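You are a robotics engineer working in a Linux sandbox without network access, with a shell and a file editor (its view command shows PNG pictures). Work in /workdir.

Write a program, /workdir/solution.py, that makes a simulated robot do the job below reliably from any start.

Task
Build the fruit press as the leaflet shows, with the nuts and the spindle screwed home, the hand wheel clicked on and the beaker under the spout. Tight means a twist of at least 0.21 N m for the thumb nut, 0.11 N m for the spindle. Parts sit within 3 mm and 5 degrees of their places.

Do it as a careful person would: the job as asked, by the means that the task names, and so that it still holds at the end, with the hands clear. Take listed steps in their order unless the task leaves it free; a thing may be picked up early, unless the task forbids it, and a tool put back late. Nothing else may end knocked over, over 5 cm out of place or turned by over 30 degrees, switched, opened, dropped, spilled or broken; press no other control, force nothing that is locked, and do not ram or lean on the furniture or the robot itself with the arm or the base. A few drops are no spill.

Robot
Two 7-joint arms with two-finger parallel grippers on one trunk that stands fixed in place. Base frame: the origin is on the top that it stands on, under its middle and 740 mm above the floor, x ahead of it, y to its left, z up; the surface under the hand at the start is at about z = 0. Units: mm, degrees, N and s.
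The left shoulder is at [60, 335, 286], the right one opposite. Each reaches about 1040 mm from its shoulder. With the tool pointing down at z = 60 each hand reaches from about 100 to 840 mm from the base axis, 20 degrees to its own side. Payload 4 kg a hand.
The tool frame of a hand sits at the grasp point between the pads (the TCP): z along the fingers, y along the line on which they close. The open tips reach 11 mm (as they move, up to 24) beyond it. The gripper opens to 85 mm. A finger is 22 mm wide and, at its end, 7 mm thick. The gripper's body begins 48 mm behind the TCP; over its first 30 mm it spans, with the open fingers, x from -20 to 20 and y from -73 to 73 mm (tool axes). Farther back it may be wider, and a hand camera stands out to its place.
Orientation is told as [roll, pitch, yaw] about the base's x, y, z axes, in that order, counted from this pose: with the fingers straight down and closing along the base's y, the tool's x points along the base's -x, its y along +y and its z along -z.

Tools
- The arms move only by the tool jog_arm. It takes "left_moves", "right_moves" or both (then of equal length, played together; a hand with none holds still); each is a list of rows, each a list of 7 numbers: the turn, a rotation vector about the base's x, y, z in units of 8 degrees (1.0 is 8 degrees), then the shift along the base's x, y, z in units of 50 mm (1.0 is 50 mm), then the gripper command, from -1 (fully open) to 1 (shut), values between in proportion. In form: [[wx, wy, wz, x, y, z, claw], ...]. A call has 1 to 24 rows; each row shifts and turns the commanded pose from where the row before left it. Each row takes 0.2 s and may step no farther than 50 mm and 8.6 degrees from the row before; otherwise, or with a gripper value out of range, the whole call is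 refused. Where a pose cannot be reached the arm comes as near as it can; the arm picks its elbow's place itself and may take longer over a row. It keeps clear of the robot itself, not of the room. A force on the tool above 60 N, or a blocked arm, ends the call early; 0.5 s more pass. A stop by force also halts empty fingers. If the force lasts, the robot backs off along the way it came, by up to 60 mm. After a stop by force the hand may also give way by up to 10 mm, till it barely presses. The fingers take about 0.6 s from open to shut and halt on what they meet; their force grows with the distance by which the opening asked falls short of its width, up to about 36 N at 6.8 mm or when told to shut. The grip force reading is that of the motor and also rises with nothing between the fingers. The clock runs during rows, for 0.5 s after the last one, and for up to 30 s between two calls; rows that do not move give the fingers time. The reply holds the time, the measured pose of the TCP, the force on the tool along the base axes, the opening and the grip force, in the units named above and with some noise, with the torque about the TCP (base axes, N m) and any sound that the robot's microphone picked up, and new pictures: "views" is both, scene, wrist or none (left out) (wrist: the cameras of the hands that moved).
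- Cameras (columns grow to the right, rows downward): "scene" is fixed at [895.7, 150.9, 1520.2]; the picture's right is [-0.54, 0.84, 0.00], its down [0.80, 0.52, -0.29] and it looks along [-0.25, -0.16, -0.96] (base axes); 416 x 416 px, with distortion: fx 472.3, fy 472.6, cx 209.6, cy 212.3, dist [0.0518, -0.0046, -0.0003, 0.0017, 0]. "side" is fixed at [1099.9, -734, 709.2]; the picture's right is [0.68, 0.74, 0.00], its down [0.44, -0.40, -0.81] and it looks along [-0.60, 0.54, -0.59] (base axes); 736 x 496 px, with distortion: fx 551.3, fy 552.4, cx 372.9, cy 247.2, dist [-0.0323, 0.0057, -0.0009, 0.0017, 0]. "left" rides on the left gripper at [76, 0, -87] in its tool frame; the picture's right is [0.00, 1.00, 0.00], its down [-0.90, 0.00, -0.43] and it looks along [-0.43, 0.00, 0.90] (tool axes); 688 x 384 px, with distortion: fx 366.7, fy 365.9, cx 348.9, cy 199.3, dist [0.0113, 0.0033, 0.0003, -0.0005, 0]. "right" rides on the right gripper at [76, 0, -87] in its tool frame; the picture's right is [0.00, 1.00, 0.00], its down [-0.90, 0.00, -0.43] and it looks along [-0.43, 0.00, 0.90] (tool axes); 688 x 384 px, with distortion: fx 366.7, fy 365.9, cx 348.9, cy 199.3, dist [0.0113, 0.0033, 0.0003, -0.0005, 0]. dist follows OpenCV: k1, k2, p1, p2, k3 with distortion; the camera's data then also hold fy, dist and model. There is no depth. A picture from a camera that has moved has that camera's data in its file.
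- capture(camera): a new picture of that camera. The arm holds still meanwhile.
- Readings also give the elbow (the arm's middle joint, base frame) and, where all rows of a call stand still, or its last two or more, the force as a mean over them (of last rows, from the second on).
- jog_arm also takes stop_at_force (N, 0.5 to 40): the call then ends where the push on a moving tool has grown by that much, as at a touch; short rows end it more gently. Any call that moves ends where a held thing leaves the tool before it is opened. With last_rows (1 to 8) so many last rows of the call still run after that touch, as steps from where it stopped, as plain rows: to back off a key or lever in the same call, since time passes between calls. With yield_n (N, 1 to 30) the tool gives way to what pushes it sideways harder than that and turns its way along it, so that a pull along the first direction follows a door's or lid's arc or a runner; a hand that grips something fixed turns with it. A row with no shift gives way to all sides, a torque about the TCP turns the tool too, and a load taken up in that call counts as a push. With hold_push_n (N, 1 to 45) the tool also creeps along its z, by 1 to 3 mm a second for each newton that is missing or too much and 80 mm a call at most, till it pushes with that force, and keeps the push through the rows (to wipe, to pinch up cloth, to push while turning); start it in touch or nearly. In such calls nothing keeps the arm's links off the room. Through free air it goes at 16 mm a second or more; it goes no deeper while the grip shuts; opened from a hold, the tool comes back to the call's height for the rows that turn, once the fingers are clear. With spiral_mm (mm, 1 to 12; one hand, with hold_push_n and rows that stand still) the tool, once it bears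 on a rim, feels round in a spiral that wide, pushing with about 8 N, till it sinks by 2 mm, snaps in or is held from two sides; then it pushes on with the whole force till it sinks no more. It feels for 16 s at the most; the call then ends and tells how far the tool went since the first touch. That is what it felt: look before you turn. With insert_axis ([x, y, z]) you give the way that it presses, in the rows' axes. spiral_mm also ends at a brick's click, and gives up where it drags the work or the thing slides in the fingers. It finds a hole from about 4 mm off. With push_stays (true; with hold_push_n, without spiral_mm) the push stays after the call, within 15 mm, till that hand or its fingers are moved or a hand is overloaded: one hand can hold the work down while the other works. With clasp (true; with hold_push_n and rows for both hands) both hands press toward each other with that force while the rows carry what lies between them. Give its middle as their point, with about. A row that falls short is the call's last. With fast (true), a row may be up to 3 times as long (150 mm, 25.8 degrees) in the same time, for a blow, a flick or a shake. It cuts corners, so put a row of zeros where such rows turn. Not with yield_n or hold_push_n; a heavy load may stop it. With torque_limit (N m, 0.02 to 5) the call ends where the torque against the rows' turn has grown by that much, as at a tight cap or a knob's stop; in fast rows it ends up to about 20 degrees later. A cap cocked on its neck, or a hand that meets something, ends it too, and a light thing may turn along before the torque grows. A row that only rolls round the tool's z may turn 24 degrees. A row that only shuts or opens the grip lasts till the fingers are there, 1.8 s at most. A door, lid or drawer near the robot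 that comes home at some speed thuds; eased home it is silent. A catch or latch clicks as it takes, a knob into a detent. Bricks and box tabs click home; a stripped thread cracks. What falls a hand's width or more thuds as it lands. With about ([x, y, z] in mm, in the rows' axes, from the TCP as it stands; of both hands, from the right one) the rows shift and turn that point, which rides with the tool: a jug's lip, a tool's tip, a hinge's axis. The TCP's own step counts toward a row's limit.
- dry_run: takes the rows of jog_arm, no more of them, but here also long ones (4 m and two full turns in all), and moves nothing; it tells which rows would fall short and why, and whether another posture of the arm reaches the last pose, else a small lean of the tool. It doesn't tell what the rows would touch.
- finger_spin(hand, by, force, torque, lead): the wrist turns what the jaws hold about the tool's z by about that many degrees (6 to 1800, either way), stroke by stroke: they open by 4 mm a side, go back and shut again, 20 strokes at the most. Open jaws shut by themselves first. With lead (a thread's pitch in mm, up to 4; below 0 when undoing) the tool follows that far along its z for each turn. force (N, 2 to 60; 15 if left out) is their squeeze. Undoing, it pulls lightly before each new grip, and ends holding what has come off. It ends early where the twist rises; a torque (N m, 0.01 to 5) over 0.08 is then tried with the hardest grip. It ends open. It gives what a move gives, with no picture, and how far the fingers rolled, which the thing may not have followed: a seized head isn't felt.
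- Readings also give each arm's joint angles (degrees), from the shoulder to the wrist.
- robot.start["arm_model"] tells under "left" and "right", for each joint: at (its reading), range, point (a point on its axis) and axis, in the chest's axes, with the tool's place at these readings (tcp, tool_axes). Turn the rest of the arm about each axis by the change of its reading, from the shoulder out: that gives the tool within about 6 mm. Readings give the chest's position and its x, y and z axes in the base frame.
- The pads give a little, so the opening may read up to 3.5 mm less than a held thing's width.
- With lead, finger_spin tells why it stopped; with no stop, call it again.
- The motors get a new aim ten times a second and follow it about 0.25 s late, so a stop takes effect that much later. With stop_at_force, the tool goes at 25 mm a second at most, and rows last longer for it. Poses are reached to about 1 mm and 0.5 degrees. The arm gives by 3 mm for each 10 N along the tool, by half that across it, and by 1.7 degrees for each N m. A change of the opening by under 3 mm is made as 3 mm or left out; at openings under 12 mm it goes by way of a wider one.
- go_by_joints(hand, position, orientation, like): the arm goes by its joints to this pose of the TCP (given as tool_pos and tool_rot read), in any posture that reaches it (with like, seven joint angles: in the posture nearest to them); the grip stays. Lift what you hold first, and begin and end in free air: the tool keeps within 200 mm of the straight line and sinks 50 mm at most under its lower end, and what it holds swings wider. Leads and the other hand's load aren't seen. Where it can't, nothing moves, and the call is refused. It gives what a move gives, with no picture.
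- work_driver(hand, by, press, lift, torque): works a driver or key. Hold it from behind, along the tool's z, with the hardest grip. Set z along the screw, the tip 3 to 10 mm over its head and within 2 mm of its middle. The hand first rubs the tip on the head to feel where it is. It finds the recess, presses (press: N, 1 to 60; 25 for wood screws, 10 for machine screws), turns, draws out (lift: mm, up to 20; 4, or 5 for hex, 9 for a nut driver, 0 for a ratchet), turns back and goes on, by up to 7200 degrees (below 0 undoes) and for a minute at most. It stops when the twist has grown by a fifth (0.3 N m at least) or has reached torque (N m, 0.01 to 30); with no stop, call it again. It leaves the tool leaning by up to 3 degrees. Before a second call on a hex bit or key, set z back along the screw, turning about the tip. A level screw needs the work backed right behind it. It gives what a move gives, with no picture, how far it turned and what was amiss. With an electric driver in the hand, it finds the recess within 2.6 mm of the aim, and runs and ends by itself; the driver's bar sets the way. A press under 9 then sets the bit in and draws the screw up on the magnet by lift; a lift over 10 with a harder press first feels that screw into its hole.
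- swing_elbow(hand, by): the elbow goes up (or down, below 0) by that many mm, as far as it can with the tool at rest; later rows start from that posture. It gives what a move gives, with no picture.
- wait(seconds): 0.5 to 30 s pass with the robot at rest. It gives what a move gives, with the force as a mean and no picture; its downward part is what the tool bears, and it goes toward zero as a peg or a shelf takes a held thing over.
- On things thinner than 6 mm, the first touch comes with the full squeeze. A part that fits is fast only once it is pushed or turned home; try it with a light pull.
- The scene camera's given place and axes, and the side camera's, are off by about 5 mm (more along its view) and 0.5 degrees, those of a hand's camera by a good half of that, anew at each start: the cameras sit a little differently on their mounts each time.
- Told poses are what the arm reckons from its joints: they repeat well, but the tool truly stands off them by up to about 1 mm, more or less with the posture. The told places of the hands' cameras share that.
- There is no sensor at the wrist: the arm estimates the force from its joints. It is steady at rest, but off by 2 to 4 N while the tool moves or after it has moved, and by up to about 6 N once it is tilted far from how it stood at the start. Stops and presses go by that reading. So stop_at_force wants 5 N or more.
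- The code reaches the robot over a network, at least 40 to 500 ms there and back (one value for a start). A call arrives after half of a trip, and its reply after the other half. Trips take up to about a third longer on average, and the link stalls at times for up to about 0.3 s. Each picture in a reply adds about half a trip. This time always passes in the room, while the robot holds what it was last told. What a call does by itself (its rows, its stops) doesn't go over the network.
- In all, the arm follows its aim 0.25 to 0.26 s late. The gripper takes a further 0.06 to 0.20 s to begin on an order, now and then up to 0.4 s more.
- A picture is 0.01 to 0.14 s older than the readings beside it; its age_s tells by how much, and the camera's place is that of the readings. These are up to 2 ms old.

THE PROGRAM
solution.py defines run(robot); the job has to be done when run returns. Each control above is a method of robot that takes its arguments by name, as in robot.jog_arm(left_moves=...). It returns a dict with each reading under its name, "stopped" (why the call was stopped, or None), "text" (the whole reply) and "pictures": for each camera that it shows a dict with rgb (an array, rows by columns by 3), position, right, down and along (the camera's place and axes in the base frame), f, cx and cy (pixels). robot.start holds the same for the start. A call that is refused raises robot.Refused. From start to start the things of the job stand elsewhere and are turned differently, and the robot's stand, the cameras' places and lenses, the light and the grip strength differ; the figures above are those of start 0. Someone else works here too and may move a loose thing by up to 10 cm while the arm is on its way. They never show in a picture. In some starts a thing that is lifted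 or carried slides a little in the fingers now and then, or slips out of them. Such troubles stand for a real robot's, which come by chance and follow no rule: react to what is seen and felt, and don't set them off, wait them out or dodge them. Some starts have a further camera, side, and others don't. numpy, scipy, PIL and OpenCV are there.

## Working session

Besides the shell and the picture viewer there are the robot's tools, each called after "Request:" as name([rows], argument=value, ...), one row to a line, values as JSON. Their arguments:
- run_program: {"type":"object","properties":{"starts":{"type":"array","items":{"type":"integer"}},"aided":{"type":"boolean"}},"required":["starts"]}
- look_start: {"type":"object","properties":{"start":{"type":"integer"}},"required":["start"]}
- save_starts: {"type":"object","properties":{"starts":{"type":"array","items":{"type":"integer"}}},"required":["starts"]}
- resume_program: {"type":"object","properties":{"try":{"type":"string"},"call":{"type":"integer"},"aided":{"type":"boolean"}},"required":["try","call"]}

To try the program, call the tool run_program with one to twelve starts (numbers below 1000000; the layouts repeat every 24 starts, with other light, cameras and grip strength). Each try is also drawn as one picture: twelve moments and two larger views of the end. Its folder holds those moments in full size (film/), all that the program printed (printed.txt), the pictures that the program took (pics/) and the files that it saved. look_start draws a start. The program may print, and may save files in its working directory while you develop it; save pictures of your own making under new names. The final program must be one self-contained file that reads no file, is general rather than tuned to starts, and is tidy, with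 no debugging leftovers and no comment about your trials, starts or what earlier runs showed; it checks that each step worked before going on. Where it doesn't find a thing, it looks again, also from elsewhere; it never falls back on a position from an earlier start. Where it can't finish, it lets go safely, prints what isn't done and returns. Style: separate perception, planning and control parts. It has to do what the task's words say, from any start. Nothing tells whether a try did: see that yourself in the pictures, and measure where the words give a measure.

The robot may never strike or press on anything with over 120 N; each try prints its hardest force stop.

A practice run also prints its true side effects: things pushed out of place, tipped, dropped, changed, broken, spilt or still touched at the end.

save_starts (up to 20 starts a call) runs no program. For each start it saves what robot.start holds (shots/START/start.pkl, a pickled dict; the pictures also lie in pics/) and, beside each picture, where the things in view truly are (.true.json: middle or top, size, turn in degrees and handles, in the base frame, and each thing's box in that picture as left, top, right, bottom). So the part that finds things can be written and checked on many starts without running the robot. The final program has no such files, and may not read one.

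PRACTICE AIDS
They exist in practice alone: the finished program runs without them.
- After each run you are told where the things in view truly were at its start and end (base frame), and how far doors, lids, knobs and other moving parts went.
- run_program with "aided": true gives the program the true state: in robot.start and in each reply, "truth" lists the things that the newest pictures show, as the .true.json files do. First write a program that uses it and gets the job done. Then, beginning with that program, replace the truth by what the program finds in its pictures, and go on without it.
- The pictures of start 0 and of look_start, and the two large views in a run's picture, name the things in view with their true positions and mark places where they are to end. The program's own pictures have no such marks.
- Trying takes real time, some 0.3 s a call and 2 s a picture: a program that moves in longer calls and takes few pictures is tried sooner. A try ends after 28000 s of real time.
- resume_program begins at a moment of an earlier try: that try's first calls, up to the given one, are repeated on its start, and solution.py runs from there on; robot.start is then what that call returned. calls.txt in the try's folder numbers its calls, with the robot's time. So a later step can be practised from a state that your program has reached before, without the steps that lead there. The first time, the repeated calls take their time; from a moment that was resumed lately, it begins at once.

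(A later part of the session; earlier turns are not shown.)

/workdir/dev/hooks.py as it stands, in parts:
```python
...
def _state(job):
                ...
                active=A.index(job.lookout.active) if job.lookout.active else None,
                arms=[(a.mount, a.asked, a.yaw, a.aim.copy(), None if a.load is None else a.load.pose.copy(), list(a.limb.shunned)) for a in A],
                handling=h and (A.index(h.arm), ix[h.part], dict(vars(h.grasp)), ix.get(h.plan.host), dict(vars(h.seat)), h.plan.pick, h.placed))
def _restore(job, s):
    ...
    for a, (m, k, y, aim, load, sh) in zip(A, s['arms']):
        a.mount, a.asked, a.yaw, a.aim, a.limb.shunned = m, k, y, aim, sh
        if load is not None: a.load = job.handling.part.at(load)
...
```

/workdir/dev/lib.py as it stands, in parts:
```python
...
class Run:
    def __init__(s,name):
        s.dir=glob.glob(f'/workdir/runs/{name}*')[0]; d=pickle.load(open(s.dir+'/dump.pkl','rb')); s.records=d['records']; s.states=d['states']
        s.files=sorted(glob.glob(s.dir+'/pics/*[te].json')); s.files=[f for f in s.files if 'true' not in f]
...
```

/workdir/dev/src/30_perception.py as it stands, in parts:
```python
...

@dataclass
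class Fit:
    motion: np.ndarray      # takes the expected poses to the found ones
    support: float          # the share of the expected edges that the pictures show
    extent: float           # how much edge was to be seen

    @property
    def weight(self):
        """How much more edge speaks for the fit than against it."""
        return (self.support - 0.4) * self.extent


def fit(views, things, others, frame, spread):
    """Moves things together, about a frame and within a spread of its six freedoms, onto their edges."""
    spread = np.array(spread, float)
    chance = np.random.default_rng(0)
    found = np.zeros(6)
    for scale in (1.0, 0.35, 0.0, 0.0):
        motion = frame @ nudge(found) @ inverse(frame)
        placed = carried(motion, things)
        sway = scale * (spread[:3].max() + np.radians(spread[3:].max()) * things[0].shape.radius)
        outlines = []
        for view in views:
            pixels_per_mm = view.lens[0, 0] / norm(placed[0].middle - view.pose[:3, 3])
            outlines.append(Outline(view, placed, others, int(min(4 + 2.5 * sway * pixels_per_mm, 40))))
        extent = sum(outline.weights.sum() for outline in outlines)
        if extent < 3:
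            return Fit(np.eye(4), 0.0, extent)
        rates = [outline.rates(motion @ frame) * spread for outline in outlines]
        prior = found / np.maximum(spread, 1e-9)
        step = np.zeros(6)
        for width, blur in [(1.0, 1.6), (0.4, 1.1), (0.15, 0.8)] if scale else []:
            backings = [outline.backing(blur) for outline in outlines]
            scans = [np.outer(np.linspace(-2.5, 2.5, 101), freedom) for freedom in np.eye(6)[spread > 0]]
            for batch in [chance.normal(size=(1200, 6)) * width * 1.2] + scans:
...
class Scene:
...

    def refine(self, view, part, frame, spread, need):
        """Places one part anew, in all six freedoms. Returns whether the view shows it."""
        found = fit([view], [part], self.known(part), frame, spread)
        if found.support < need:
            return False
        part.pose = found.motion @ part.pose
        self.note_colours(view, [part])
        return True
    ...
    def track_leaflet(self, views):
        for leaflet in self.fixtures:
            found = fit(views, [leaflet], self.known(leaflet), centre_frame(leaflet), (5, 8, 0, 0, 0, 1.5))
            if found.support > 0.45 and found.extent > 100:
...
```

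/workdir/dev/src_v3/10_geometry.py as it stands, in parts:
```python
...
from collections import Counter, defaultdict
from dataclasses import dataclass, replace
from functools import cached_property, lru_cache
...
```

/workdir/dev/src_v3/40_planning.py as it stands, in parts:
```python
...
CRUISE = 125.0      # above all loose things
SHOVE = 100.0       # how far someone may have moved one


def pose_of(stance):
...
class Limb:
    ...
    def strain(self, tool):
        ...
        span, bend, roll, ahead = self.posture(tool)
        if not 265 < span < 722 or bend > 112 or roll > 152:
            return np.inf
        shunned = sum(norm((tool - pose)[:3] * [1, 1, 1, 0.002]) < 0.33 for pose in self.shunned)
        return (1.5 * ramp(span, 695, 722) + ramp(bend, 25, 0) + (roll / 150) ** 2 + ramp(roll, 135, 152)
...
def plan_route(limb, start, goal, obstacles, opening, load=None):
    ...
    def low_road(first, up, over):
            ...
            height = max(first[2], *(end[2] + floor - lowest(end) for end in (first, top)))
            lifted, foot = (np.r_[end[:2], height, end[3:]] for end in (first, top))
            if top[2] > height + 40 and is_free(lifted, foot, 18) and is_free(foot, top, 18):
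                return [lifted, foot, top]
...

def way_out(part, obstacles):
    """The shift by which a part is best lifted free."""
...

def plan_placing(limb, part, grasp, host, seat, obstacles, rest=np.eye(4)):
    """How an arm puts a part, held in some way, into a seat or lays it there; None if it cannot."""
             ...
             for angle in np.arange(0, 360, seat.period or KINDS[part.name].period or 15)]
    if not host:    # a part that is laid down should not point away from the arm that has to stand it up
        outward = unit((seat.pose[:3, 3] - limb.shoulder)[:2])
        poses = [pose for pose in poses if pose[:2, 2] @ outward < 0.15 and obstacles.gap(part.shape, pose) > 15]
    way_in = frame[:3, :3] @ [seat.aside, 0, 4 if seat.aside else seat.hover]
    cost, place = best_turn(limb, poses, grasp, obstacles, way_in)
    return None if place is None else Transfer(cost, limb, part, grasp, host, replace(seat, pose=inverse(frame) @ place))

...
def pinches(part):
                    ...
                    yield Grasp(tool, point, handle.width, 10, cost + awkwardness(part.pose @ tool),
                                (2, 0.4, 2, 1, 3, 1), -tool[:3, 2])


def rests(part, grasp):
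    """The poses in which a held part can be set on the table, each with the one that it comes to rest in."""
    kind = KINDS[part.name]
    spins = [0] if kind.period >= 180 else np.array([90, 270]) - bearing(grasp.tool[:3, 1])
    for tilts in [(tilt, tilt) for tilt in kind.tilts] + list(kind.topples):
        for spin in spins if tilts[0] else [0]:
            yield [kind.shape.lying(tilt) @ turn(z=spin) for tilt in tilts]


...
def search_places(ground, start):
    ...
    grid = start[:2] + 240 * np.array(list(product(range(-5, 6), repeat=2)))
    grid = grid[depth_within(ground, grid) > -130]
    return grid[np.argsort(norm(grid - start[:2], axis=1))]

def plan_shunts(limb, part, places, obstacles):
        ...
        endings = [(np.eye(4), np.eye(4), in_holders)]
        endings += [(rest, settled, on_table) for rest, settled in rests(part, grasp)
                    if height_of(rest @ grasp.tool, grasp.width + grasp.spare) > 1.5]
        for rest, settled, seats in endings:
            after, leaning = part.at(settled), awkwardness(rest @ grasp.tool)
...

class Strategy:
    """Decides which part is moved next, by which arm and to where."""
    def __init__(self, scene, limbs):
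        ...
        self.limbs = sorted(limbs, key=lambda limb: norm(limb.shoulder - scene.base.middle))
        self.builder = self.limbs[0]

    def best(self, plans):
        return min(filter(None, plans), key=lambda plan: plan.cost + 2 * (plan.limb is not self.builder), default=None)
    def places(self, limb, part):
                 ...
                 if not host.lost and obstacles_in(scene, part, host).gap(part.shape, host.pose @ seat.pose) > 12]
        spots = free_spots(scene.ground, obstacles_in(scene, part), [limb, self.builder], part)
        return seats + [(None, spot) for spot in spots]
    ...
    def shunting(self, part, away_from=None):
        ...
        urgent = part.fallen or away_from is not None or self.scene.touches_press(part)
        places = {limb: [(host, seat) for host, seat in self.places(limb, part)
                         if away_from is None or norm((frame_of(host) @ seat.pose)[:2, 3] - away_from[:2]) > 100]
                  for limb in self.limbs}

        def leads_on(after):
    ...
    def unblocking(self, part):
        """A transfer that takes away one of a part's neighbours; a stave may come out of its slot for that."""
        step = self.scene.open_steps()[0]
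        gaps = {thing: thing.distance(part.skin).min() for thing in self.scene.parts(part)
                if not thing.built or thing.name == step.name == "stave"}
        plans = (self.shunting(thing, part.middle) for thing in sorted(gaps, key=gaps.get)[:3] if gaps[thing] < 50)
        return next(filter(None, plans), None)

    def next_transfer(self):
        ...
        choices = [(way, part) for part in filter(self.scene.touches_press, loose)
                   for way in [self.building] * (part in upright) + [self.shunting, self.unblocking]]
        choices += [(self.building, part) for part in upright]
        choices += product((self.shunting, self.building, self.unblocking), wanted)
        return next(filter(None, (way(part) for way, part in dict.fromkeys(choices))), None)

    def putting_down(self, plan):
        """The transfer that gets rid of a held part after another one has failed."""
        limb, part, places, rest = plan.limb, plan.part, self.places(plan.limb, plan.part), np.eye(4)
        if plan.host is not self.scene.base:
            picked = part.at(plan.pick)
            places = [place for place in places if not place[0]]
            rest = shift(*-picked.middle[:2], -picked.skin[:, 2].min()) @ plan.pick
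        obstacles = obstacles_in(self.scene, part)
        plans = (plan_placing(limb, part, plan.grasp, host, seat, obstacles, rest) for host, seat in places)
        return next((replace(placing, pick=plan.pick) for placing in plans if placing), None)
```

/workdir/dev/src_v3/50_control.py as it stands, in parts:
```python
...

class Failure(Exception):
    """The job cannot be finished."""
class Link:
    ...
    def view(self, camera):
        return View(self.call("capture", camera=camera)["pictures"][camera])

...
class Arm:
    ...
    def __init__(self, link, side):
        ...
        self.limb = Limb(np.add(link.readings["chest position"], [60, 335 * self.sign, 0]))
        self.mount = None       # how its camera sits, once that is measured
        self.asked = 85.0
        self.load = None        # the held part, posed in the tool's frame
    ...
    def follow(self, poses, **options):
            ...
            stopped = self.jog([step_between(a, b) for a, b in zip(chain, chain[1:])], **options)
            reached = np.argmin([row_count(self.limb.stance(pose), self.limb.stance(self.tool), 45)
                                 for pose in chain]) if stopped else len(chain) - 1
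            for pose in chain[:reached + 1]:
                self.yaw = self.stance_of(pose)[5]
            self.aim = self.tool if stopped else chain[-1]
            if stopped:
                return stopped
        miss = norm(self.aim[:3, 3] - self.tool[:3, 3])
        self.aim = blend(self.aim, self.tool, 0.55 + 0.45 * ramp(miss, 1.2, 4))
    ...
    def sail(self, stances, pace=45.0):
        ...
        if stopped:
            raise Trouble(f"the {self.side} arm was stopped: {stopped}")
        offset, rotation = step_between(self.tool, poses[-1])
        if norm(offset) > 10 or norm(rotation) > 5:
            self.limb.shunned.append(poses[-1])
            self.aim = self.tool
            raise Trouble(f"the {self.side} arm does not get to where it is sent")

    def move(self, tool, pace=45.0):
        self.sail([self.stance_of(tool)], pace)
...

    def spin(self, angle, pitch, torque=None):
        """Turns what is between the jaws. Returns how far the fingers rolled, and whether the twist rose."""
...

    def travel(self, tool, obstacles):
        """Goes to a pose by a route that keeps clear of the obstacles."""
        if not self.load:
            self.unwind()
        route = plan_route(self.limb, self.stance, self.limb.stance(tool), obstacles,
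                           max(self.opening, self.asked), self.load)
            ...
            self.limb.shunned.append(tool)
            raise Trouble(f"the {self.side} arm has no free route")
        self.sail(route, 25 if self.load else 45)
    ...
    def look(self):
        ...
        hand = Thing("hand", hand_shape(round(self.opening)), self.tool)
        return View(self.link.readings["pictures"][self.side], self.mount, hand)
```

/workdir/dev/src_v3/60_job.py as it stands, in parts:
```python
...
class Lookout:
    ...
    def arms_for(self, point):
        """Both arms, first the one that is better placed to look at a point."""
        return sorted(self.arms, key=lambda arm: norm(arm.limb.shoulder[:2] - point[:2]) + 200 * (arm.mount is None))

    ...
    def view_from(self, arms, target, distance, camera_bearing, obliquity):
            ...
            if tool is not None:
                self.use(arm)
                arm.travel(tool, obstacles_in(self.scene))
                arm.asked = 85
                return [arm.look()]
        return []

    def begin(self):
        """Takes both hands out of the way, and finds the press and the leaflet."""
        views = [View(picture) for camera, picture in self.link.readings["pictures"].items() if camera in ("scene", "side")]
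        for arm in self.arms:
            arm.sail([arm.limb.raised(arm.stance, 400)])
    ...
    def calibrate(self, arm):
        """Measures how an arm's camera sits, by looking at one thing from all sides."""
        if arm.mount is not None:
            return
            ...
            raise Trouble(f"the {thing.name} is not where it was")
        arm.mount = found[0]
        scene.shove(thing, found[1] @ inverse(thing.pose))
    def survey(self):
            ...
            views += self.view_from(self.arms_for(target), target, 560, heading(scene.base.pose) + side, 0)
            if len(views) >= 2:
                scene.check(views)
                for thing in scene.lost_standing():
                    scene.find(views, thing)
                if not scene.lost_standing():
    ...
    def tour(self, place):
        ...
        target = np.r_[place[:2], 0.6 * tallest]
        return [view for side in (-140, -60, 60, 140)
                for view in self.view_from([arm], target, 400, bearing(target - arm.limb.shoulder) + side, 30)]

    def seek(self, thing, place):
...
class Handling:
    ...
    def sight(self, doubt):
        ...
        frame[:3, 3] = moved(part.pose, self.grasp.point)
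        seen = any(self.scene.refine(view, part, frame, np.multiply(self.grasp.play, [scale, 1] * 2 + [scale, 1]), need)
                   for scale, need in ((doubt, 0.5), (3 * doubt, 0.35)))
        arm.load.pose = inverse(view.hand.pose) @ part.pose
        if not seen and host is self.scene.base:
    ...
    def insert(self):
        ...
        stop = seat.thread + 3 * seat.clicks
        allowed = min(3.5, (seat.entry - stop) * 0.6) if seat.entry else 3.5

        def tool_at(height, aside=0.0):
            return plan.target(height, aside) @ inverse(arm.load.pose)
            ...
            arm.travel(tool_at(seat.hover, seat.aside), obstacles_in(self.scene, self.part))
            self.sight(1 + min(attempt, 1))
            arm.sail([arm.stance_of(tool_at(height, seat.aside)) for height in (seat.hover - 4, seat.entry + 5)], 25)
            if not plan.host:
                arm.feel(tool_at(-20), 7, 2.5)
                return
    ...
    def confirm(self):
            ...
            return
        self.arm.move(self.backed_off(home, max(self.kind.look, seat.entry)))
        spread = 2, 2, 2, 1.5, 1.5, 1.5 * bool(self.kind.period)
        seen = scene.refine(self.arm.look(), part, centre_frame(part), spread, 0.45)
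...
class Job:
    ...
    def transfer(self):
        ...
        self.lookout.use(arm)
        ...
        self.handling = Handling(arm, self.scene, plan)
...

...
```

View /workdir/tmp/a.png

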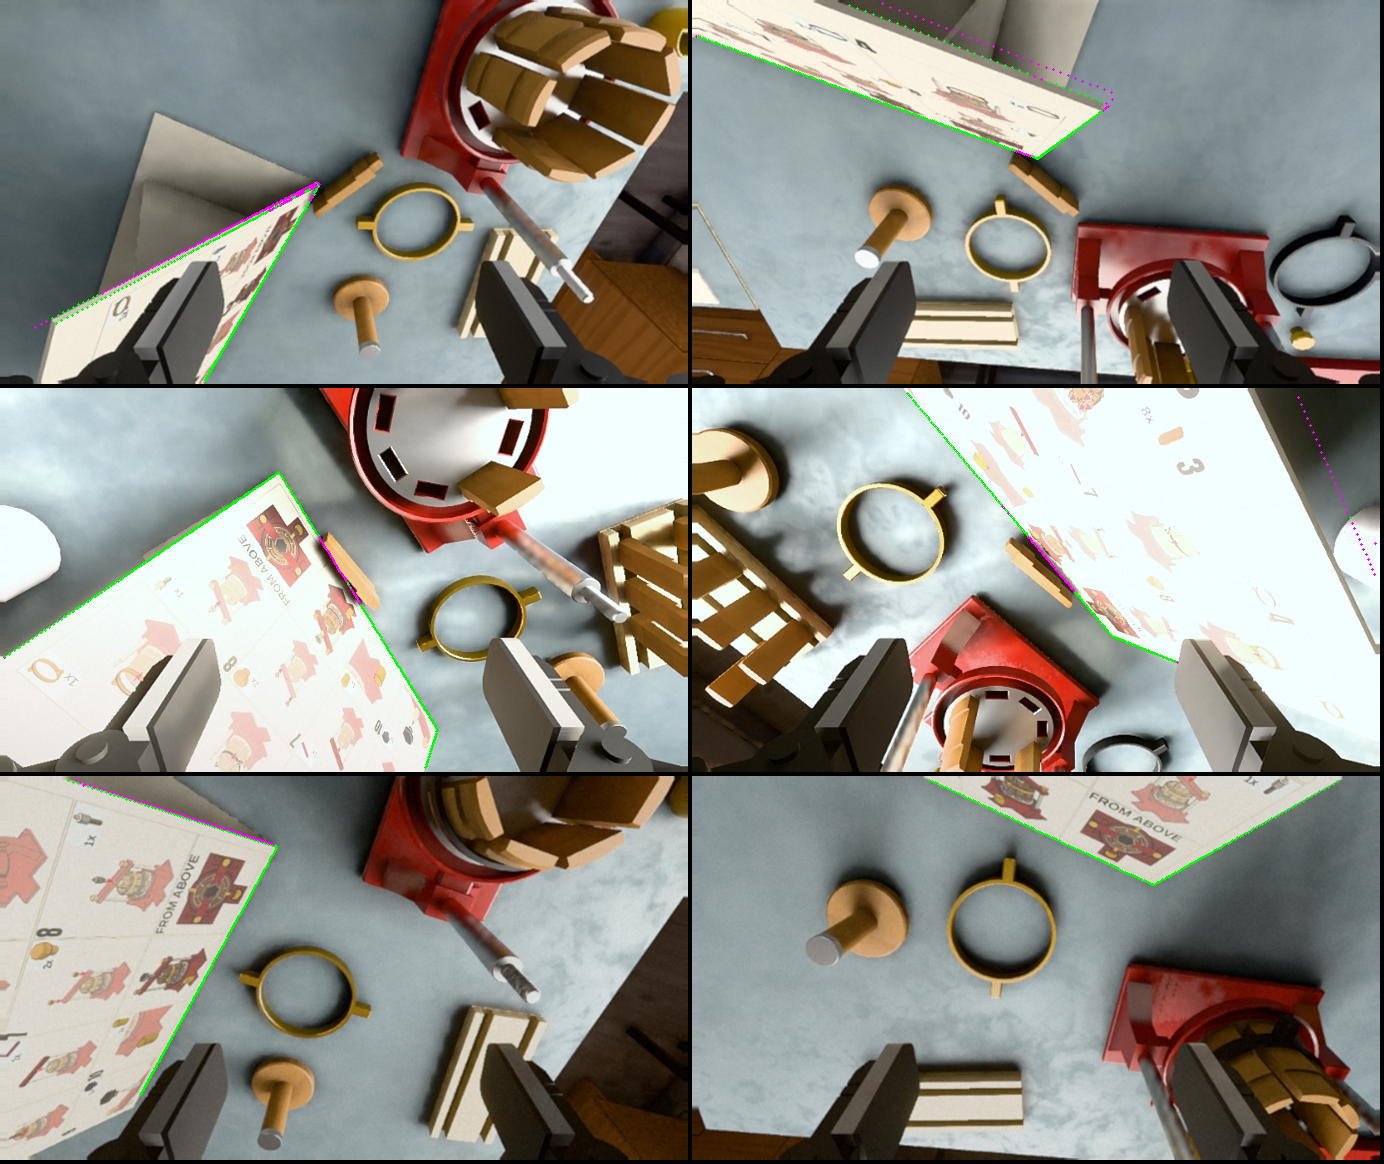

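```bash
cd /workdir/dev; sed -i '/^p=np.array/,$d' t51.py; cp t51.py t51b.py; cat >> t51b.py <<'E'
for k,px in ((0,[[(155,113),(320,183),(97,293),(143,180)],[(1098-692,2),(1066-692,84)]]),):
    V,P,O=D[k]; T=Thing('leaflet',card(155,274,211,4,4.5),P); f=fit(V,[T],O,centre_frame(T),(3,3,0,0,0,.5)); T=carried(f.motion,[T]); print(f.support)
    os_=sorted((Outline(v,T,O,4) for v in V),key=lambda o:-o.weights.sum())[:2]
    for o,p in zip(os_,px):
        r=o.view.rays(np.array(p,float)); c=o.view.pose[:3,3]; print(moved(inverse(T[0].pose),c+r*((3-c[2])/r[:,2:])))
for b,h in ((155,274),(153,271),(154,273),(156,276),(152,269)): print(b,h,val(b,h,211,4,4.5))
E
export OMP_NUM_THREADS=1; time python3 t51b.py
```

```text
0.5873013278965681
[[-192.6   208.19    3.  ]
 [   0.71  210.95    3.  ]
 [-193.52  -78.61    3.  ]
 [-183.53  123.27    3.  ]]
[[-173.29  211.82    3.  ]
 [ -91.89  211.36    3.  ]]
155 274 [0.59 0.59 0.78 0.71 0.64 0.73]
153 271 [0.59 0.58 0.78 0.71 0.63 0.72]
154 273 [0.59 0.59 0.78 0.71 0.65 0.72]
156 276 [0.61 0.59 0.78 0.71 0.66 0.72]
152 269 [0.59 0.56 0.78 0.71 0.61 0.72]
real	0m16.102s
user	0m15.354s
sys	0m0.735s
```

```bash
cd /workdir/dev; cat > e3.py <<'E'
from ed import sub
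sub('K','''LEAFLET = Shape(Solid("paper", (oblong(-4, 0, -213, 213), 0), (oblong(-165, -161, -213, 213), 252)))''','''LEAFLET = Shape(Solid("paper", (oblong(-4, 0, -211, 211), 4.5), (oblong(-159, -155, -211, 211), 274)),
                prism("paper", oblong(-193, -4, -211, 211), 0, 4))''')
E
python3 e3.py; cat > t52.py <<'E'
from lib import *
import lib
for name in sys.argv[1:]:
    R=Run(name); H=pickle.load(open(R.dir+'/dump.pkl','rb'))['hunts']; out=[]
    fs=sorted(glob.glob(R.dir+'/pics/*_scene.png'))[:2]+sorted(glob.glob(R.dir+'/pics/*_side.png'))[:1]
    views=[Camera().view(picture(f)) for f in fs]
    S=Scene(); lib.print=lambda *a:out.append(a[:3]); S.find(views[1:2],S.base); S.find_leaflet(views); out=[out[0][2],out[1][1]]
    for i in range(min(len(H),4)):
        h,V,part=huntviews(R,i); K=[Thing(n,globals()[sh],p) for n,sh,p in h['known'] if n!='leaflet']; L=S.fixtures
        f=fit(V,L,K,centre_frame(L[0]),(5,8,0,0,0,1.5)); d=inverse(centre_frame(L[0]))@f.motion@centre_frame(L[0])
        out.append('%.2f/%.0f(%.0f %.0f %.1f)'%(f.support,f.extent,d[0,3],d[1,3],heading(d)))
    builtins.print(name[-2:],len(views),*out,(inverse(S.base.pose)@L[0].pose)[:2,3].round(),round(heading(inverse(S.base.pose)@L[0].pose)),flush=True)
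E
export OMP_NUM_THREADS=1; (python3 t52.py 015_start{48,49,50,51,52,53} >/tmp/o1 & python3 t52.py 015_start{54,55,56,57,65,66} >/tmp/o2; wait); cat /tmp/o1 /tmp/o2
```

```text
48 3 0.88 0.55 0.91/25(-12 0 1.7) 0.76/632(-11 -11 1.6) 0.72/881(-10 -11 1.5) 0.74/604(-11 -11 1.6) [-218. -375.] -19
49 3 0.77 0.6 0.76/641(1 -12 -0.0) 0.78/649(2 -12 -0.0) 0.79/633(-2 -11 0.5) 0.78/623(-3 -11 0.8) [-167. -125.] 11
50 3 0.76 0.7 0.79/304(-17 3 0.7) 0.00/0(0 0 0.0) 0.00/0(0 0 0.0) 0.00/8(0 0 0.0) [-253. -206.] -15
51 3 0.77 0.55 0.00/0(0 -0 0.0) 0.77/187(-10 -0 -0.6) 0.00/0(0 -0 0.0) 0.97/230(-10 1 -0.4) [-270. -229.] -2
52 3 0.76 0.58 0.00/0(0 0 0.0) 0.68/39(21 0 -0.1) 0.78/609(21 -5 -0.1) 0.00/0(0 0 0.0) [-219. -316.] -16
53 3 0.8 0.63 0.97/99(-12 3 0.3) 0.00/0(-0 -0 -0.0) 0.00/0(-0 -0 -0.0) 0.00/0(-0 -0 -0.0) [-166. -219.] 5
54 3 0.8 0.61 0.82/393(-21 -1 0.6) 0.87/32(-13 -4 2.8) 0.89/287(-21 -1 0.6) 0.00/0(0 0 0.0) [-207. -195.] 4
55 3 0.81 0.66 0.96/63(-18 0 0.5) 0.85/534(-18 -1 0.6) 0.85/534(-18 -1 0.6) 0.73/16(-10 4 -1.7) [-105. -270.] 19
56 3 0.83 0.6 0.95/218(-14 -10 0.9) 0.89/240(-15 -10 0.8) 0.82/419(-13 -10 0.9) 0.75/531(-12 -9 1.1) [-154. -331.] -3
57 3 0.74 0.54 0.72/494(5 5 -0.3) 0.57/673(5 5 -0.2) 0.59/803(6 5 -0.2) 0.62/791(3 4 0.3) [-174. -161.] -6
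65 3 0.78 0.5 0.14/304(-7 20 0.2) 0.14/395(-17 2 -3.2) 0.14/391(-17 2 -3.3) 0.17/394(-20 1 -2.6) [-191. -235.] 13
66 3 0.82 0.56 0.71/20(-10 8 -2.1) 0.76/493(-14 5 -0.6) 0.00/0(0 0 0.0) 0.80/387(-13 5 -0.7) [ -92. -374.] 9
```

```bash
cd /workdir/dev; grep -a "find leaflet" ../runs/015*/log.txt | cut -c9-80; cat > t53.py <<'E'
from lib import *
import lib
R=Run('015_start65')
fs=sorted(glob.glob(R.dir+'/pics/*_scene.png'))[:2]+sorted(glob.glob(R.dir+'/pics/*_side.png'))[:1]
views=[Camera().view(picture(f)) for f in fs]
S=Scene(); S.find(views[1:2],S.base); ims=[]
for v in views:
    S.fixtures=[]; S.find_leaflet([v]); ims.append(dots(Outline(v,S.fixtures,[S.base],4),1) if S.fixtures else v.rgb[...,::-1].astype(np.uint8))
    if S.fixtures: print(S.fixtures[0].pose[:2,3],heading(S.fixtures[0].pose))
h,V,part=huntviews(R,1); print([(p[:2,3],heading(p)) for n,sh,p in h['known'] if n=='leaflet'])
cv2.imwrite('/workdir/tmp/a.png',hcat(ims))
E
export OMP_NUM_THREADS=1; python3 t53.py
```

```text
015_start48/log.txt:## find leaflet 0.67 [-212. -379.]
015_start49/log.txt:## find leaflet 0.7 [-175. -127.]
015_start50/log.txt:## find leaflet 0.8 [-266. -207.]
015_start51/log.txt:## find leaflet 0.65 [-270. -231.]
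015_start52/log.txt:## find leaflet 0.7 [-217. -318.]
015_start53/log.txt:## find leaflet 0.77 [-173. -220.]
015_start54/log.txt:## find leaflet 0.78 [-216. -198.]
015_start55/log.txt:## find leaflet 0.81 [-129. -262.]
015_start56/log.txt:## find leaflet 0.68 [-160. -335.]
015_start57/log.txt:## find leaflet 0.65 [-175. -160.]
015_start65/log.txt:## find leaflet 0.69 [-202. -241.]
015_start66/log.txt:## find leaflet 0.69 [-106. -360.]
find base 0.78 [535. 252.]
find leaflet 0.49 [-194. -238.]
[317.06  36.47] 6.510546273149466
find leaflet 0.5 [-191. -235.]
[320.31  38.59] 7.413009044144222
find leaflet 0.46 [-216. -239.]
[295.49  37.43] 6.718681287847932
[(array([308.95,  34.29]), np.float64(7.438896008186943))]
```

View /workdir/tmp/a.png

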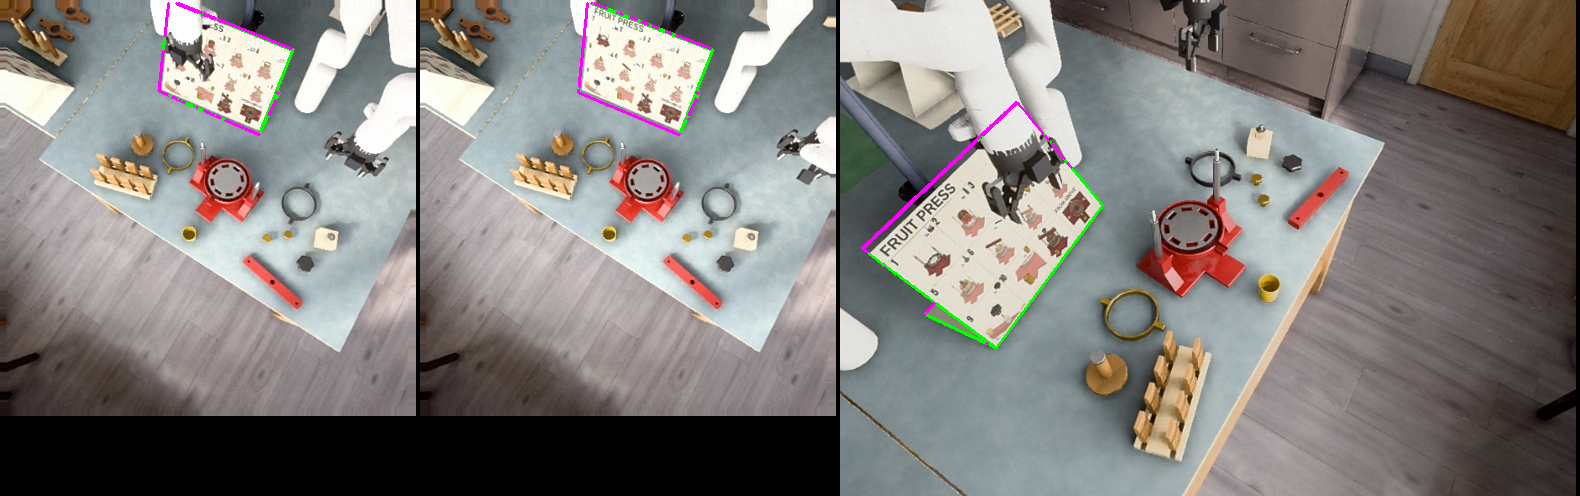

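```bash
cd /workdir/dev; cp t51.py t51b.py; cat >> t51b.py <<'E'
for L,t in product((293,296,298,300,303),(4,)): print(L,t,val(L*.5,4.5+L*.866,211,t,4.5))
E
export OMP_NUM_THREADS=1; time python3 t51b.py
```

```text
293 4 [0.51 0.5  0.61 0.71 0.56 0.73]
296 4 [0.53 0.57 0.71 0.71 0.59 0.73]
298 4 [0.55 0.56 0.72 0.71 0.59 0.73]
300 4 [0.57 0.54 0.78 0.71 0.6  0.73]
303 4 [0.55 0.59 0.78 0.71 0.65 0.73]
real	0m18.004s
user	0m16.926s
sys	0m0.429s
```

```bash
cd /workdir/dev; sed -i 's/(oblong(-159, -155, -211, 211), 274))/(oblong(-153.5, -149.5, -211, 211), 263))/' src/20_kit.py; export OMP_NUM_THREADS=1; (python3 t52.py 015_start{48,49,50,51,52,53} >/tmp/o1 & python3 t52.py 015_start{54,55,56,57,65,66} >/tmp/o2; wait); cat /tmp/o1 /tmp/o2
```

```text
48 3 0.88 0.75 0.89/25(-14 0 0.3) 0.77/630(-13 -3 0.0) 0.68/904(-13 -2 -0.2) 0.73/605(-14 -3 0.1) [-218. -381.] -18
49 3 0.77 0.7 0.75/647(10 -11 0.0) 0.73/692(10 -11 0.0) 0.79/631(7 -11 0.6) 0.78/623(5 -11 0.8) [-176. -127.] 11
50 3 0.76 0.8 0.79/304(-5 5 0.3) 0.00/0(0 0 -0.0) 0.00/0(0 0 -0.0) 0.00/0(0 0 -0.0) [-264. -204.] -15
51 3 0.77 0.69 0.00/0(0 0 0.0) 0.77/187(-10 -0 -0.7) 0.00/0(0 0 0.0) 0.97/230(-11 1 -0.5) [-270. -229.] -2
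52 3 0.76 0.72 0.00/0(0 0 -0.0) 0.68/39(21 -0 0.0) 0.78/610(21 -5 -0.1) 0.00/0(0 0 -0.0) [-219. -316.] -16
53 3 0.8 0.79 0.97/99(-3 4 0.2) 0.00/0(0 0 -0.0) 0.00/0(0 0 -0.0) 0.00/0(0 0 -0.0) [-175. -220.] 5
54 3 0.8 0.76 0.82/392(-10 0 0.3) 0.90/31(-6 -2 1.6) 0.88/286(-10 0 0.3) 0.00/0(-0 0 0.0) [-218. -197.] 4
55 3 0.81 0.8 0.96/63(4 -13 -0.2) 0.85/530(4 -15 -0.2) 0.85/530(4 -15 -0.2) 0.84/15(4 -12 -0.1) [-130. -263.] 20
56 3 0.83 0.72 0.95/218(-4 -8 0.6) 0.89/241(-5 -8 0.5) 0.82/418(-4 -8 0.5) 0.76/528(-2 -7 0.6) [-164. -332.] -2
57 3 0.74 0.64 0.72/494(5 5 -0.5) 0.56/673(5 5 -0.4) 0.61/870(6 5 -0.4) 0.62/850(3 4 0.0) [-175. -161.] -6
65 3 0.78 0.66 0.93/309(-16 -4 0.2) 0.89/355(-16 -3 0.2) 0.84/355(-16 -3 0.2) 0.88/355(-16 -3 0.2) [-207. -238.] 13
66 3 0.82 0.76 0.76/19(5 -10 -0.0) 0.76/493(5 -12 0.4) 0.00/0(-0 0 -0.0) 0.80/387(5 -12 0.3) [-113. -361.] 8
```

```bash
cd /workdir/dev; cat > e4.py <<'E'
from ed import sub
sub('P','(5, 8, 0, 0, 0, 1.5))','(8, 8, 0, 0, 0, 1))')
sub('P','''    def refine(self, view, part, frame, spread, need):
        """Places one part anew, in all six freedoms. Returns whether the view shows it."""
        found = fit([view], [part], self.known(part), frame, spread)
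        if found.support < need:
            return False
        part.pose = found.motion @ part.pose
''','''    def refine(self, view, part, frame, spread, need, swings=(0,)):
        """Places one part anew, which may have swung about a frame's y. Returns whether the view shows it."""
        starts = [frame @ turn(y=swing) @ inverse(frame) @ part.pose for swing in swings]
        fits = [fit([view], [part.at(start)], self.known(part), frame, spread) for start in starts]
        found, start = max(zip(fits, starts), key=lambda pair: pair[0].weight)
        if found.support < need:
            return False
        part.pose = found.motion @ start
''')
# planning
sub('L','''SHOVE = 100.0       # how far someone may have moved one
''','''SHOVE = 100.0       # how far someone may have moved one
TRUNK = 180.0       # how far the hands keep from the robot's axis
''')
sub('L','''        if not 265 < span < 722 or bend > 112 or roll > 152:
            return np.inf
''','''        clearance = norm(moved(tool, [[0, 0, 0], [0, 0, -self.WRIST]])[:, :2], axis=1).min()
        if not 265 < span < 722 or bend > 112 or roll > 152 or clearance < TRUNK:
            return np.inf
''')
sub('L','''            lifted, foot = (np.r_[end[:2], height, end[3:]] for end in (first, top))
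''','''            lifted, foot = (limb.raised(np.r_[end[:2], height, end[3:]]) for end in (first, top))
''')
sub('L','''def plan_placing(limb, part, grasp, host, seat, obstacles, rest=np.eye(4)):''','''@lru_cache(maxsize=1024)
def can_be_raised(limb, obstacles, x, y, top_bearing):
    """Whether an arm can get at a lying part from its top end, as it must to stand it up."""
    slant = shift(x, y, 28) @ turn(z=top_bearing) @ shift(30) @ turn(y=45)
    tools = [slant @ turn(z=angle) @ FINGERS_DOWN for angle in (0, 180)]
    return any(limb.strain(tool) < 3 and obstacles.room(limb, tool, 50) > 3 for tool in tools)


def plan_placing(limb, part, grasp, host, seat, obstacles, rest=np.eye(4)):''')
sub('L','''    if not host:    # a part that is laid down should not point away from the arm that has to stand it up
        outward = unit((seat.pose[:3, 3] - limb.shoulder)[:2])
        poses = [pose for pose in poses if pose[:2, 2] @ outward < 0.15 and obstacles.gap(part.shape, pose) > 15]
''','''    if not host:
        poses = [pose for pose in poses if obstacles.gap(part.shape, pose) > 15 and (
            abs(pose[2, 2]) > 0.6 or can_be_raised(limb, obstacles, *seat.pose[:2, 3], round(bearing(pose[:3, 2]))))]
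''')
sub('L','''(2, 0.4, 2, 1, 3, 1), -tool[:3, 2])''','''(2, 0.6, 2, 1.5, 3, 2.5), -tool[:3, 2])''')
sub('L','''def rests(part, grasp):
    """The poses in which a held part can be set on the table, each with the one that it comes to rest in."""
    kind = KINDS[part.name]
    spins = [0] if kind.period >= 180 else np.array([90, 270]) - bearing(grasp.tool[:3, 1])
    for tilts in [(tilt, tilt) for tilt in kind.tilts] + list(kind.topples):
        for spin in spins if tilts[0] else [0]:
            yield [kind.shape.lying(tilt) @ turn(z=spin) for tilt in tilts]
''','''def as_it_lies(part):
    """The pose in which a part touches the table over the origin, leaning as it does now."""
    return turn(z=-bearing(part.pose[:3, 2])) @ shift(*-part.middle[:2], -part.skin[:, 2].min()) @ part.pose


def rests(part, grasp):
    """The poses in which a held part can be set on the table, each with the one that it comes to rest in."""
    kind = KINDS[part.name]
    spins = [0] if kind.period >= 180 else np.array([90, 270]) - bearing(grasp.tool[:3, 1])
    usual = [[kind.shape.lying(tilt) @ turn(z=spin) for tilt in tilts]
             for tilts in [*zip(kind.tilts, kind.tilts), *kind.topples] for spin in (spins if tilts[0] else [0])]
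    usual = [poses for poses in usual if height_of(poses[0] @ grasp.tool, grasp.width + grasp.spare) > 1.5]
    return usual or [[as_it_lies(part)] * 2]
''')
sub('L','''        endings += [(rest, settled, on_table) for rest, settled in rests(part, grasp)
                    if height_of(rest @ grasp.tool, grasp.width + grasp.spare) > 1.5]
''','''        endings += [(rest, settled, on_table) for rest, settled in rests(part, grasp)]
''')
sub('L','''    grid = grid[depth_within(ground, grid) > -130]
''','''    grid = grid[(depth_within(ground, grid) > -130) & (norm(grid, axis=1) > TRUNK + 50)]
''')
sub('L','''class Strategy:''','''@dataclass
class Drag:
    cost: float
    limb: Limb
    part: Thing
    tool: np.ndarray        # its pose with the shut tips on top of the part
    way: np.ndarray


def plan_drag(limb, part, ground, obstacles):
    """How an arm pulls a part that it cannot pinch into the open, under its finger tips; None if it cannot."""
    skin, middle = part.skin, part.middle
    top = skin[np.argmin(norm(skin[:, :2] - middle[:2], axis=1) - 0.5 * skin[:, 2])]
    ways = np.array([70 * turn(z=angle)[:3, 0] for angle in range(0, 360, 20)])
    depths = depth_within(ground, middle[:2] + ways[:, :2])
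    ways = ways[depths > min(depths.mean(), 20) - 10]
    gaps = np.array([[obstacles.gap(part.shape, shift(*way * share) @ part.pose) for share in (0, 0.1, 0.3, 0.6, 1)]
                     for way in ways])
    best = gaps.sum(1).argmax()
    if gaps[best].min() < gaps[best, 0] - 1.5 or gaps[best, -1] < gaps[best, 0] + 5:
        return None
    drags = []
    for lean, side, yaw in product((0, 15, 30), range(0, 360, 45), range(0, 360, 30)):
        tool = turn(z=side) @ turn(y=lean) @ turn(z=yaw) @ FINGERS_DOWN
        corners = moved(tool, hand_shape(0).corners)
        tool = shift(*top - corners[corners[:, 2] < corners[:, 2].min() + 1.5].mean(0)) @ tool
        strain = max(limb.strain(shift(*way) @ tool) for way in (0 * UP, 40 * UP, ways[best]))
        if strain < np.inf and (lean or not side):
            drags.append(Drag(strain + lean / 15, limb, part, tool, ways[best]))
    return next((drag for drag in sorted(drags, key=lambda drag: drag.cost)
                 if min(obstacles.room_along(limb, drag.tool, 0, way) for way in (40 * UP, drag.way)) > 3), None)


class Strategy:''')
sub('L','''        self.builder = self.limbs[0]
''','''        self.builder = self.limbs[0]
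        self.ground = np.vstack([*scene.ground, np.zeros(2)])       # the robot stands on the table too
''')
sub('L','''free_spots(scene.ground, obstacles_in''','''free_spots(self.ground, obstacles_in''')
sub('L','''        places = {limb: [(host, seat) for host, seat in self.places(limb, part)
                         if away_from is None or norm((frame_of(host) @ seat.pose)[:2, 3] - away_from[:2]) > 100]
                  for limb in self.limbs}
''','''        clear = 100 + part.shape.size[:2].max() / 2
        places = {limb: [(host, seat) for host, seat in self.places(limb, part)
                         if away_from is None or norm((frame_of(host) @ seat.pose)[:2, 3] - away_from[:2]) > clear]
                  for limb in self.limbs}
''')
sub('L','''        """A transfer that takes away one of a part's neighbours; a stave may come out of its slot for that."""
        step = self.scene.open_steps()[0]
        gaps = {thing: thing.distance(part.skin).min() for thing in self.scene.parts(part)
                if not thing.built or thing.name == step.name == "stave"}
        plans = (self.shunting(thing, part.middle) for thing in sorted(gaps, key=gaps.get)[:3] if gaps[thing] < 50)
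        return next(filter(None, plans), None)
''','''        """A transfer that takes away a neighbour that is in a part's way; a stave may leave its slot for that."""
        step = self.scene.open_steps()[0]
        gaps = {thing: thing.distance(part.skin).min() for thing in self.scene.parts(part)
                if not thing.built or thing.name == step.name == "stave"}
        near = [thing for thing in sorted(gaps, key=gaps.get)[:4] if gaps[thing] < 70]

        def frees(things):
            obstacles = obstacles_in(self.scene, part, *things)
            return any(next(plan_shunts(limb, part, self.places(limb, part), obstacles), None) for limb in self.limbs)

        if not (near and frees(near)):
            return None
        near.sort(key=lambda thing: not frees([thing]))
        return next(filter(None, (self.shunting(thing, part.middle) for thing in near)), None)

    def dragging(self, part):
        obstacles = obstacles_in(self.scene, part)
        return None if part.host else self.best(plan_drag(limb, part, self.ground, obstacles) for limb in self.limbs)
''')
sub('L','''+ [self.shunting, self.unblocking]]''','''+ [self.shunting, self.unblocking, self.dragging]]''')
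sub('L','''product((self.shunting, self.building, self.unblocking), wanted)''','''product((self.shunting, self.building, self.unblocking, self.dragging), wanted)''')
sub('L','''            picked = part.at(plan.pick)
            places = [place for place in places if not place[0]]
            rest = shift(*-picked.middle[:2], -picked.skin[:, 2].min()) @ plan.pick
''','''            places, rest = [place for place in places if not place[0]], as_it_lies(part.at(plan.pick))
''')
# control
sub('C','''class Failure(Exception):''','''class OutOfReach(Trouble):
    """An arm cannot get to a pose."""


class Failure(Exception):''')
sub('C','''        return View(self.call("capture", camera=camera)["pictures"][camera])''','''        return Camera().view(self.call("capture", camera=camera)["pictures"][camera])''')
sub('C','''        self.mount = None       # how its camera sits, once that is measured
''','''        self.camera = Camera()
''')
sub('C','''            reached = np.argmin([row_count(self.limb.stance(pose), self.limb.stance(self.tool), 45)
                                 for pose in chain]) if stopped else len(chain) - 1
            for pose in chain[:reached + 1]:
                self.yaw = self.stance_of(pose)[5]
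            self.aim = self.tool if stopped else chain[-1]
            if stopped:
                return stopped
''','''            misses = (norm([step_between(self.tool, pose) for pose in chain], axis=2) / [12, 5]).max(1)
            done = not stopped and misses[-1] < 1
            for pose in chain if done else chain[:misses.argmin() + 1]:
                self.yaw = self.stance_of(pose)[5]
            self.aim = chain[-1] if done else self.tool
            if stopped:
                return stopped
            if not done:
                self.limb.shunned += [poses[0], poses[-1]]
                raise OutOfReach(f"the {self.side} arm does not get to where it is sent")
''')
sub('C','''            raise Trouble(f"the {self.side} arm was stopped: {stopped}")
        offset, rotation = step_between(self.tool, poses[-1])
        if norm(offset) > 10 or norm(rotation) > 5:
            self.limb.shunned.append(poses[-1])
            self.aim = self.tool
            raise Trouble(f"the {self.side} arm does not get to where it is sent")
''','''            raise Trouble(f"the {self.side} arm was stopped: {stopped}")
''')
sub('C','''            raise Trouble(f"the {self.side} arm does not get to where it is sent")

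    def feel''','''            raise OutOfReach(f"the {self.side} arm does not get to where it is sent")

    def feel''')
sub('C','''    def spin(self''','''    def drag(self, way, force):
        """Slides what lies under the finger tips."""
        self.follow(eased(self.stance, self.stance_of(shift(*way) @ self.aim), 5), hold_push_n=force)
        self.aim = self.tool

    def spin(self''')
sub('C','''    def travel(self, tool, obstacles):
        """Goes to a pose by a route that keeps clear of the obstacles."""
        if not self.load:
            self.unwind()
''','''    def raise_elbow(self):
        sag = self.limb.elbow_and_wrist(self.tool)[0][2] - self.reading("elbow")[2]
        if sag > 80:
            with suppress(Trouble):
                self.link.call("swing_elbow", hand=self.side, by=float(sag))

    def travel(self, tool, obstacles):
        """Goes to a pose by a route that keeps clear of the obstacles."""
        if not self.load:
            self.unwind()
        self.raise_elbow()
''')
sub('C','''            raise Trouble(f"the {self.side} arm has no free route")''','''            raise OutOfReach(f"the {self.side} arm has no free route")''')
sub('C','''        return View(self.link.readings["pictures"][self.side], self.mount, hand)''','''        return self.camera.view(self.link.readings["pictures"][self.side], hand)''')
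sub('G','''from dataclasses''','''from contextlib import suppress
from dataclasses''')
# job
sub('J','''200 * (arm.mount is None))''','''200 * (arm.camera.mount is None))''')
sub('J','''        if arm.mount is not None:''','''        if arm.camera.mount is not None:''')
sub('J','''        arm.mount = found[0]''','''        arm.camera.mount = found[0]''')
sub('J','''                self.use(arm)
                arm.travel(tool, obstacles_in(self.scene))
                arm.asked = 85
                return [arm.look()]
''','''                self.use(arm)
                with suppress(OutOfReach):
                    arm.travel(tool, obstacles_in(self.scene))
                    arm.asked = 85
                    return [arm.look()]
''')
sub('J','''        views = [View(picture) for camera, picture in self.link.readings["pictures"].items() if camera in ("scene", "side")]
''','''        pictures = self.link.readings["pictures"]
        views = [Camera().view(pictures[camera]) for camera in ("scene", "side") if camera in pictures]
''')
sub('J','''            if len(views) >= 2:
                scene.check(views)
''','''            if len(views) >= 2:
                scene.track_leaflet(views)
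                scene.check(views)
''')
sub('J','''        return [view for side in (-140, -60, 60, 140)
                for view in self.view_from([arm], target, 400, bearing(target - arm.limb.shoulder) + side, 30)]
''','''        views = [view for side in (-140, -60, 60, 140)
                 for view in self.view_from([arm], target, 400, bearing(target - arm.limb.shoulder) + side, 30)]
        self.scene.track_leaflet(views)
        return views
''')
sub('J','''        seen = any(self.scene.refine(view, part, frame, np.multiply(self.grasp.play, [scale, 1] * 2 + [scale, 1]), need)
                   for scale, need in ((doubt, 0.5), (3 * doubt, 0.35)))
''','''        seen = any(self.scene.refine(view, part, frame, np.multiply(self.grasp.play, [scale, 1] * 3), need, swings)
                   for scale, need, swings in ((doubt, 0.5, [0]), (3, 0.35, both_ways(12, 24, 36))))
''')
sub('J','''            self.sight(1 + min(attempt, 1))
''','''            self.sight(1 + min(attempt, 1))
            if obstacles_in(self.scene, self.part).room_along(arm.limb, tool_at(0), arm.opening, way_in) < -1:
                raise Trouble(f"the {seat.name} has shifted in the fingers")
''')
sub('J','''        allowed = min(3.5, (seat.entry - stop) * 0.6) if seat.entry else 3.5
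''','''        allowed = min(3.5, (seat.entry - stop) * 0.6) if seat.entry else 3.5
        way_in = plan.way_in
''')
sub('J','''        way_in = plan.way_in
''','')
sub('J','''arm.opening, way_in) < -1''','''arm.opening, way_in(plan.host, seat)) < -1''')
sub('L','''    way_in = frame[:3, :3] @ [seat.aside, 0, 4 if seat.aside else seat.hover]
    cost, place = best_turn(limb, poses, grasp, obstacles, way_in)
''','''    cost, place = best_turn(limb, poses, grasp, obstacles, way_in(host, seat))
''')
sub('L','''def way_out(part, obstacles):''','''def way_in(host, seat):
    """The shift from a seat to where a part sets out on the last stretch to it."""
    return frame_of(host)[:3, :3] @ [seat.aside, 0, 4 if seat.aside else seat.hover]


def way_out(part, obstacles):''')
sub('J','''        self.arm.move(self.backed_off(home, max(self.kind.look, seat.entry)))
''','''        self.arm.sail([self.arm.limb.stance(self.backed_off(home, max(self.kind.look, seat.entry)))])
''')
sub('J','''        print("PLAN", plan.part.name, arm.side, round(plan.cost, 2), plan.grasp.width, round(plan.grasp.cost, 2), plan.host and plan.host.name)
        self.handling = Handling(arm, self.scene, plan)
        self.handling.fetch()
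        self.handling.deliver()
''','''        if isinstance(plan, Drag):
            print("DRAG", plan.part.name, arm.side, round(plan.cost, 2), plan.way)
            self.drag(arm, plan)
        else:
            print("PLAN", plan.part.name, arm.side, round(plan.cost, 2), plan.grasp.width, round(plan.grasp.cost, 2), plan.host and plan.host.name)
            self.handling = Handling(arm, self.scene, plan)
            self.handling.fetch()
            self.handling.deliver()

    def drag(self, arm, plan):
        """Pulls a part into the open, where it then has to be looked for."""
        arm.asked = 0
        arm.travel(shift(z=40) @ plan.tool, obstacles_in(self.scene))
        self.scene.lose(plan.part)
        if arm.feel(shift(z=-6) @ plan.tool, 6, 4):
            plan.part.pose = shift(*plan.way) @ plan.part.pose
            arm.drag(plan.way, 9)
        arm.rise(40, 15)
''')
sub('J','''        plan = handling.holds and Strategy(self.scene, self.arms).putting_down(handling.plan)
''','''        plan = handling.holds and Strategy(self.scene, self.arms).putting_down(handling.plan, handling.arm.load)
''')
sub('L','''    def putting_down(self, plan):
        """The transfer that gets rid of a held part after another one has failed."""
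''','''    def putting_down(self, plan, load):
        """The transfer that gets rid of a held part after another one has failed."""
''')
sub('L','''        obstacles = obstacles_in(self.scene, part)
        plans = (plan_placing(limb, part, plan.grasp, host, seat, obstacles, rest) for host, seat in places)
''','''        grasp, obstacles = replace(plan.grasp, tool=inverse(load.pose)), obstacles_in(self.scene, part)
        plans = (plan_placing(limb, part, grasp, host, seat, obstacles, rest) for host, seat in places)
''')
sub('J','''            except Trouble as trouble:
                print(f"Trying again, as {trouble}.")

    def leave''','''            except (Trouble, ValueError) as trouble:
                print(f"Trying again, as {trouble}.")

    def leave''')
sub('J','''        except (Failure, Trouble) as reason:''','''        except Exception as reason:     # whatever it is, the hands must not be left as they are''')
E
python3 e4.py; sed -i 's/(a.mount, a.asked/(a.camera.mount, a.asked/; s/a.mount, a.asked, a.yaw, a.aim, a.limb.shunned = /a.camera.mount, a.asked, a.yaw, a.aim, a.limb.shunned = /' hooks.py; grep -n "mount" hooks.py | cut -c1-120; grep -n "mount" src/*.py | grep -v 30_
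```

```text
72:                arms=[(a.camera.mount, a.asked, a.yaw, a.aim.copy(), None if a.load is None else a.load.pose.copy(), 
86:        a.camera.mount, a.asked, a.yaw, a.aim, a.limb.shunned = m, k, y, aim, sh
src/10_geometry.py:42:def nudge(amounts):
src/10_geometry.py:44:    return shift(*amounts[:3]) @ turn(*amounts[3:])
src/60_job.py:14:        return sorted(self.arms, key=lambda arm: norm(arm.limb.shoulder[:2] - point[:2]) + 200 * (arm.camera.mount is None))
src/60_job.py:51:        if arm.camera.mount is not None:
src/60_job.py:65:        arm.camera.mount = found[0]
```

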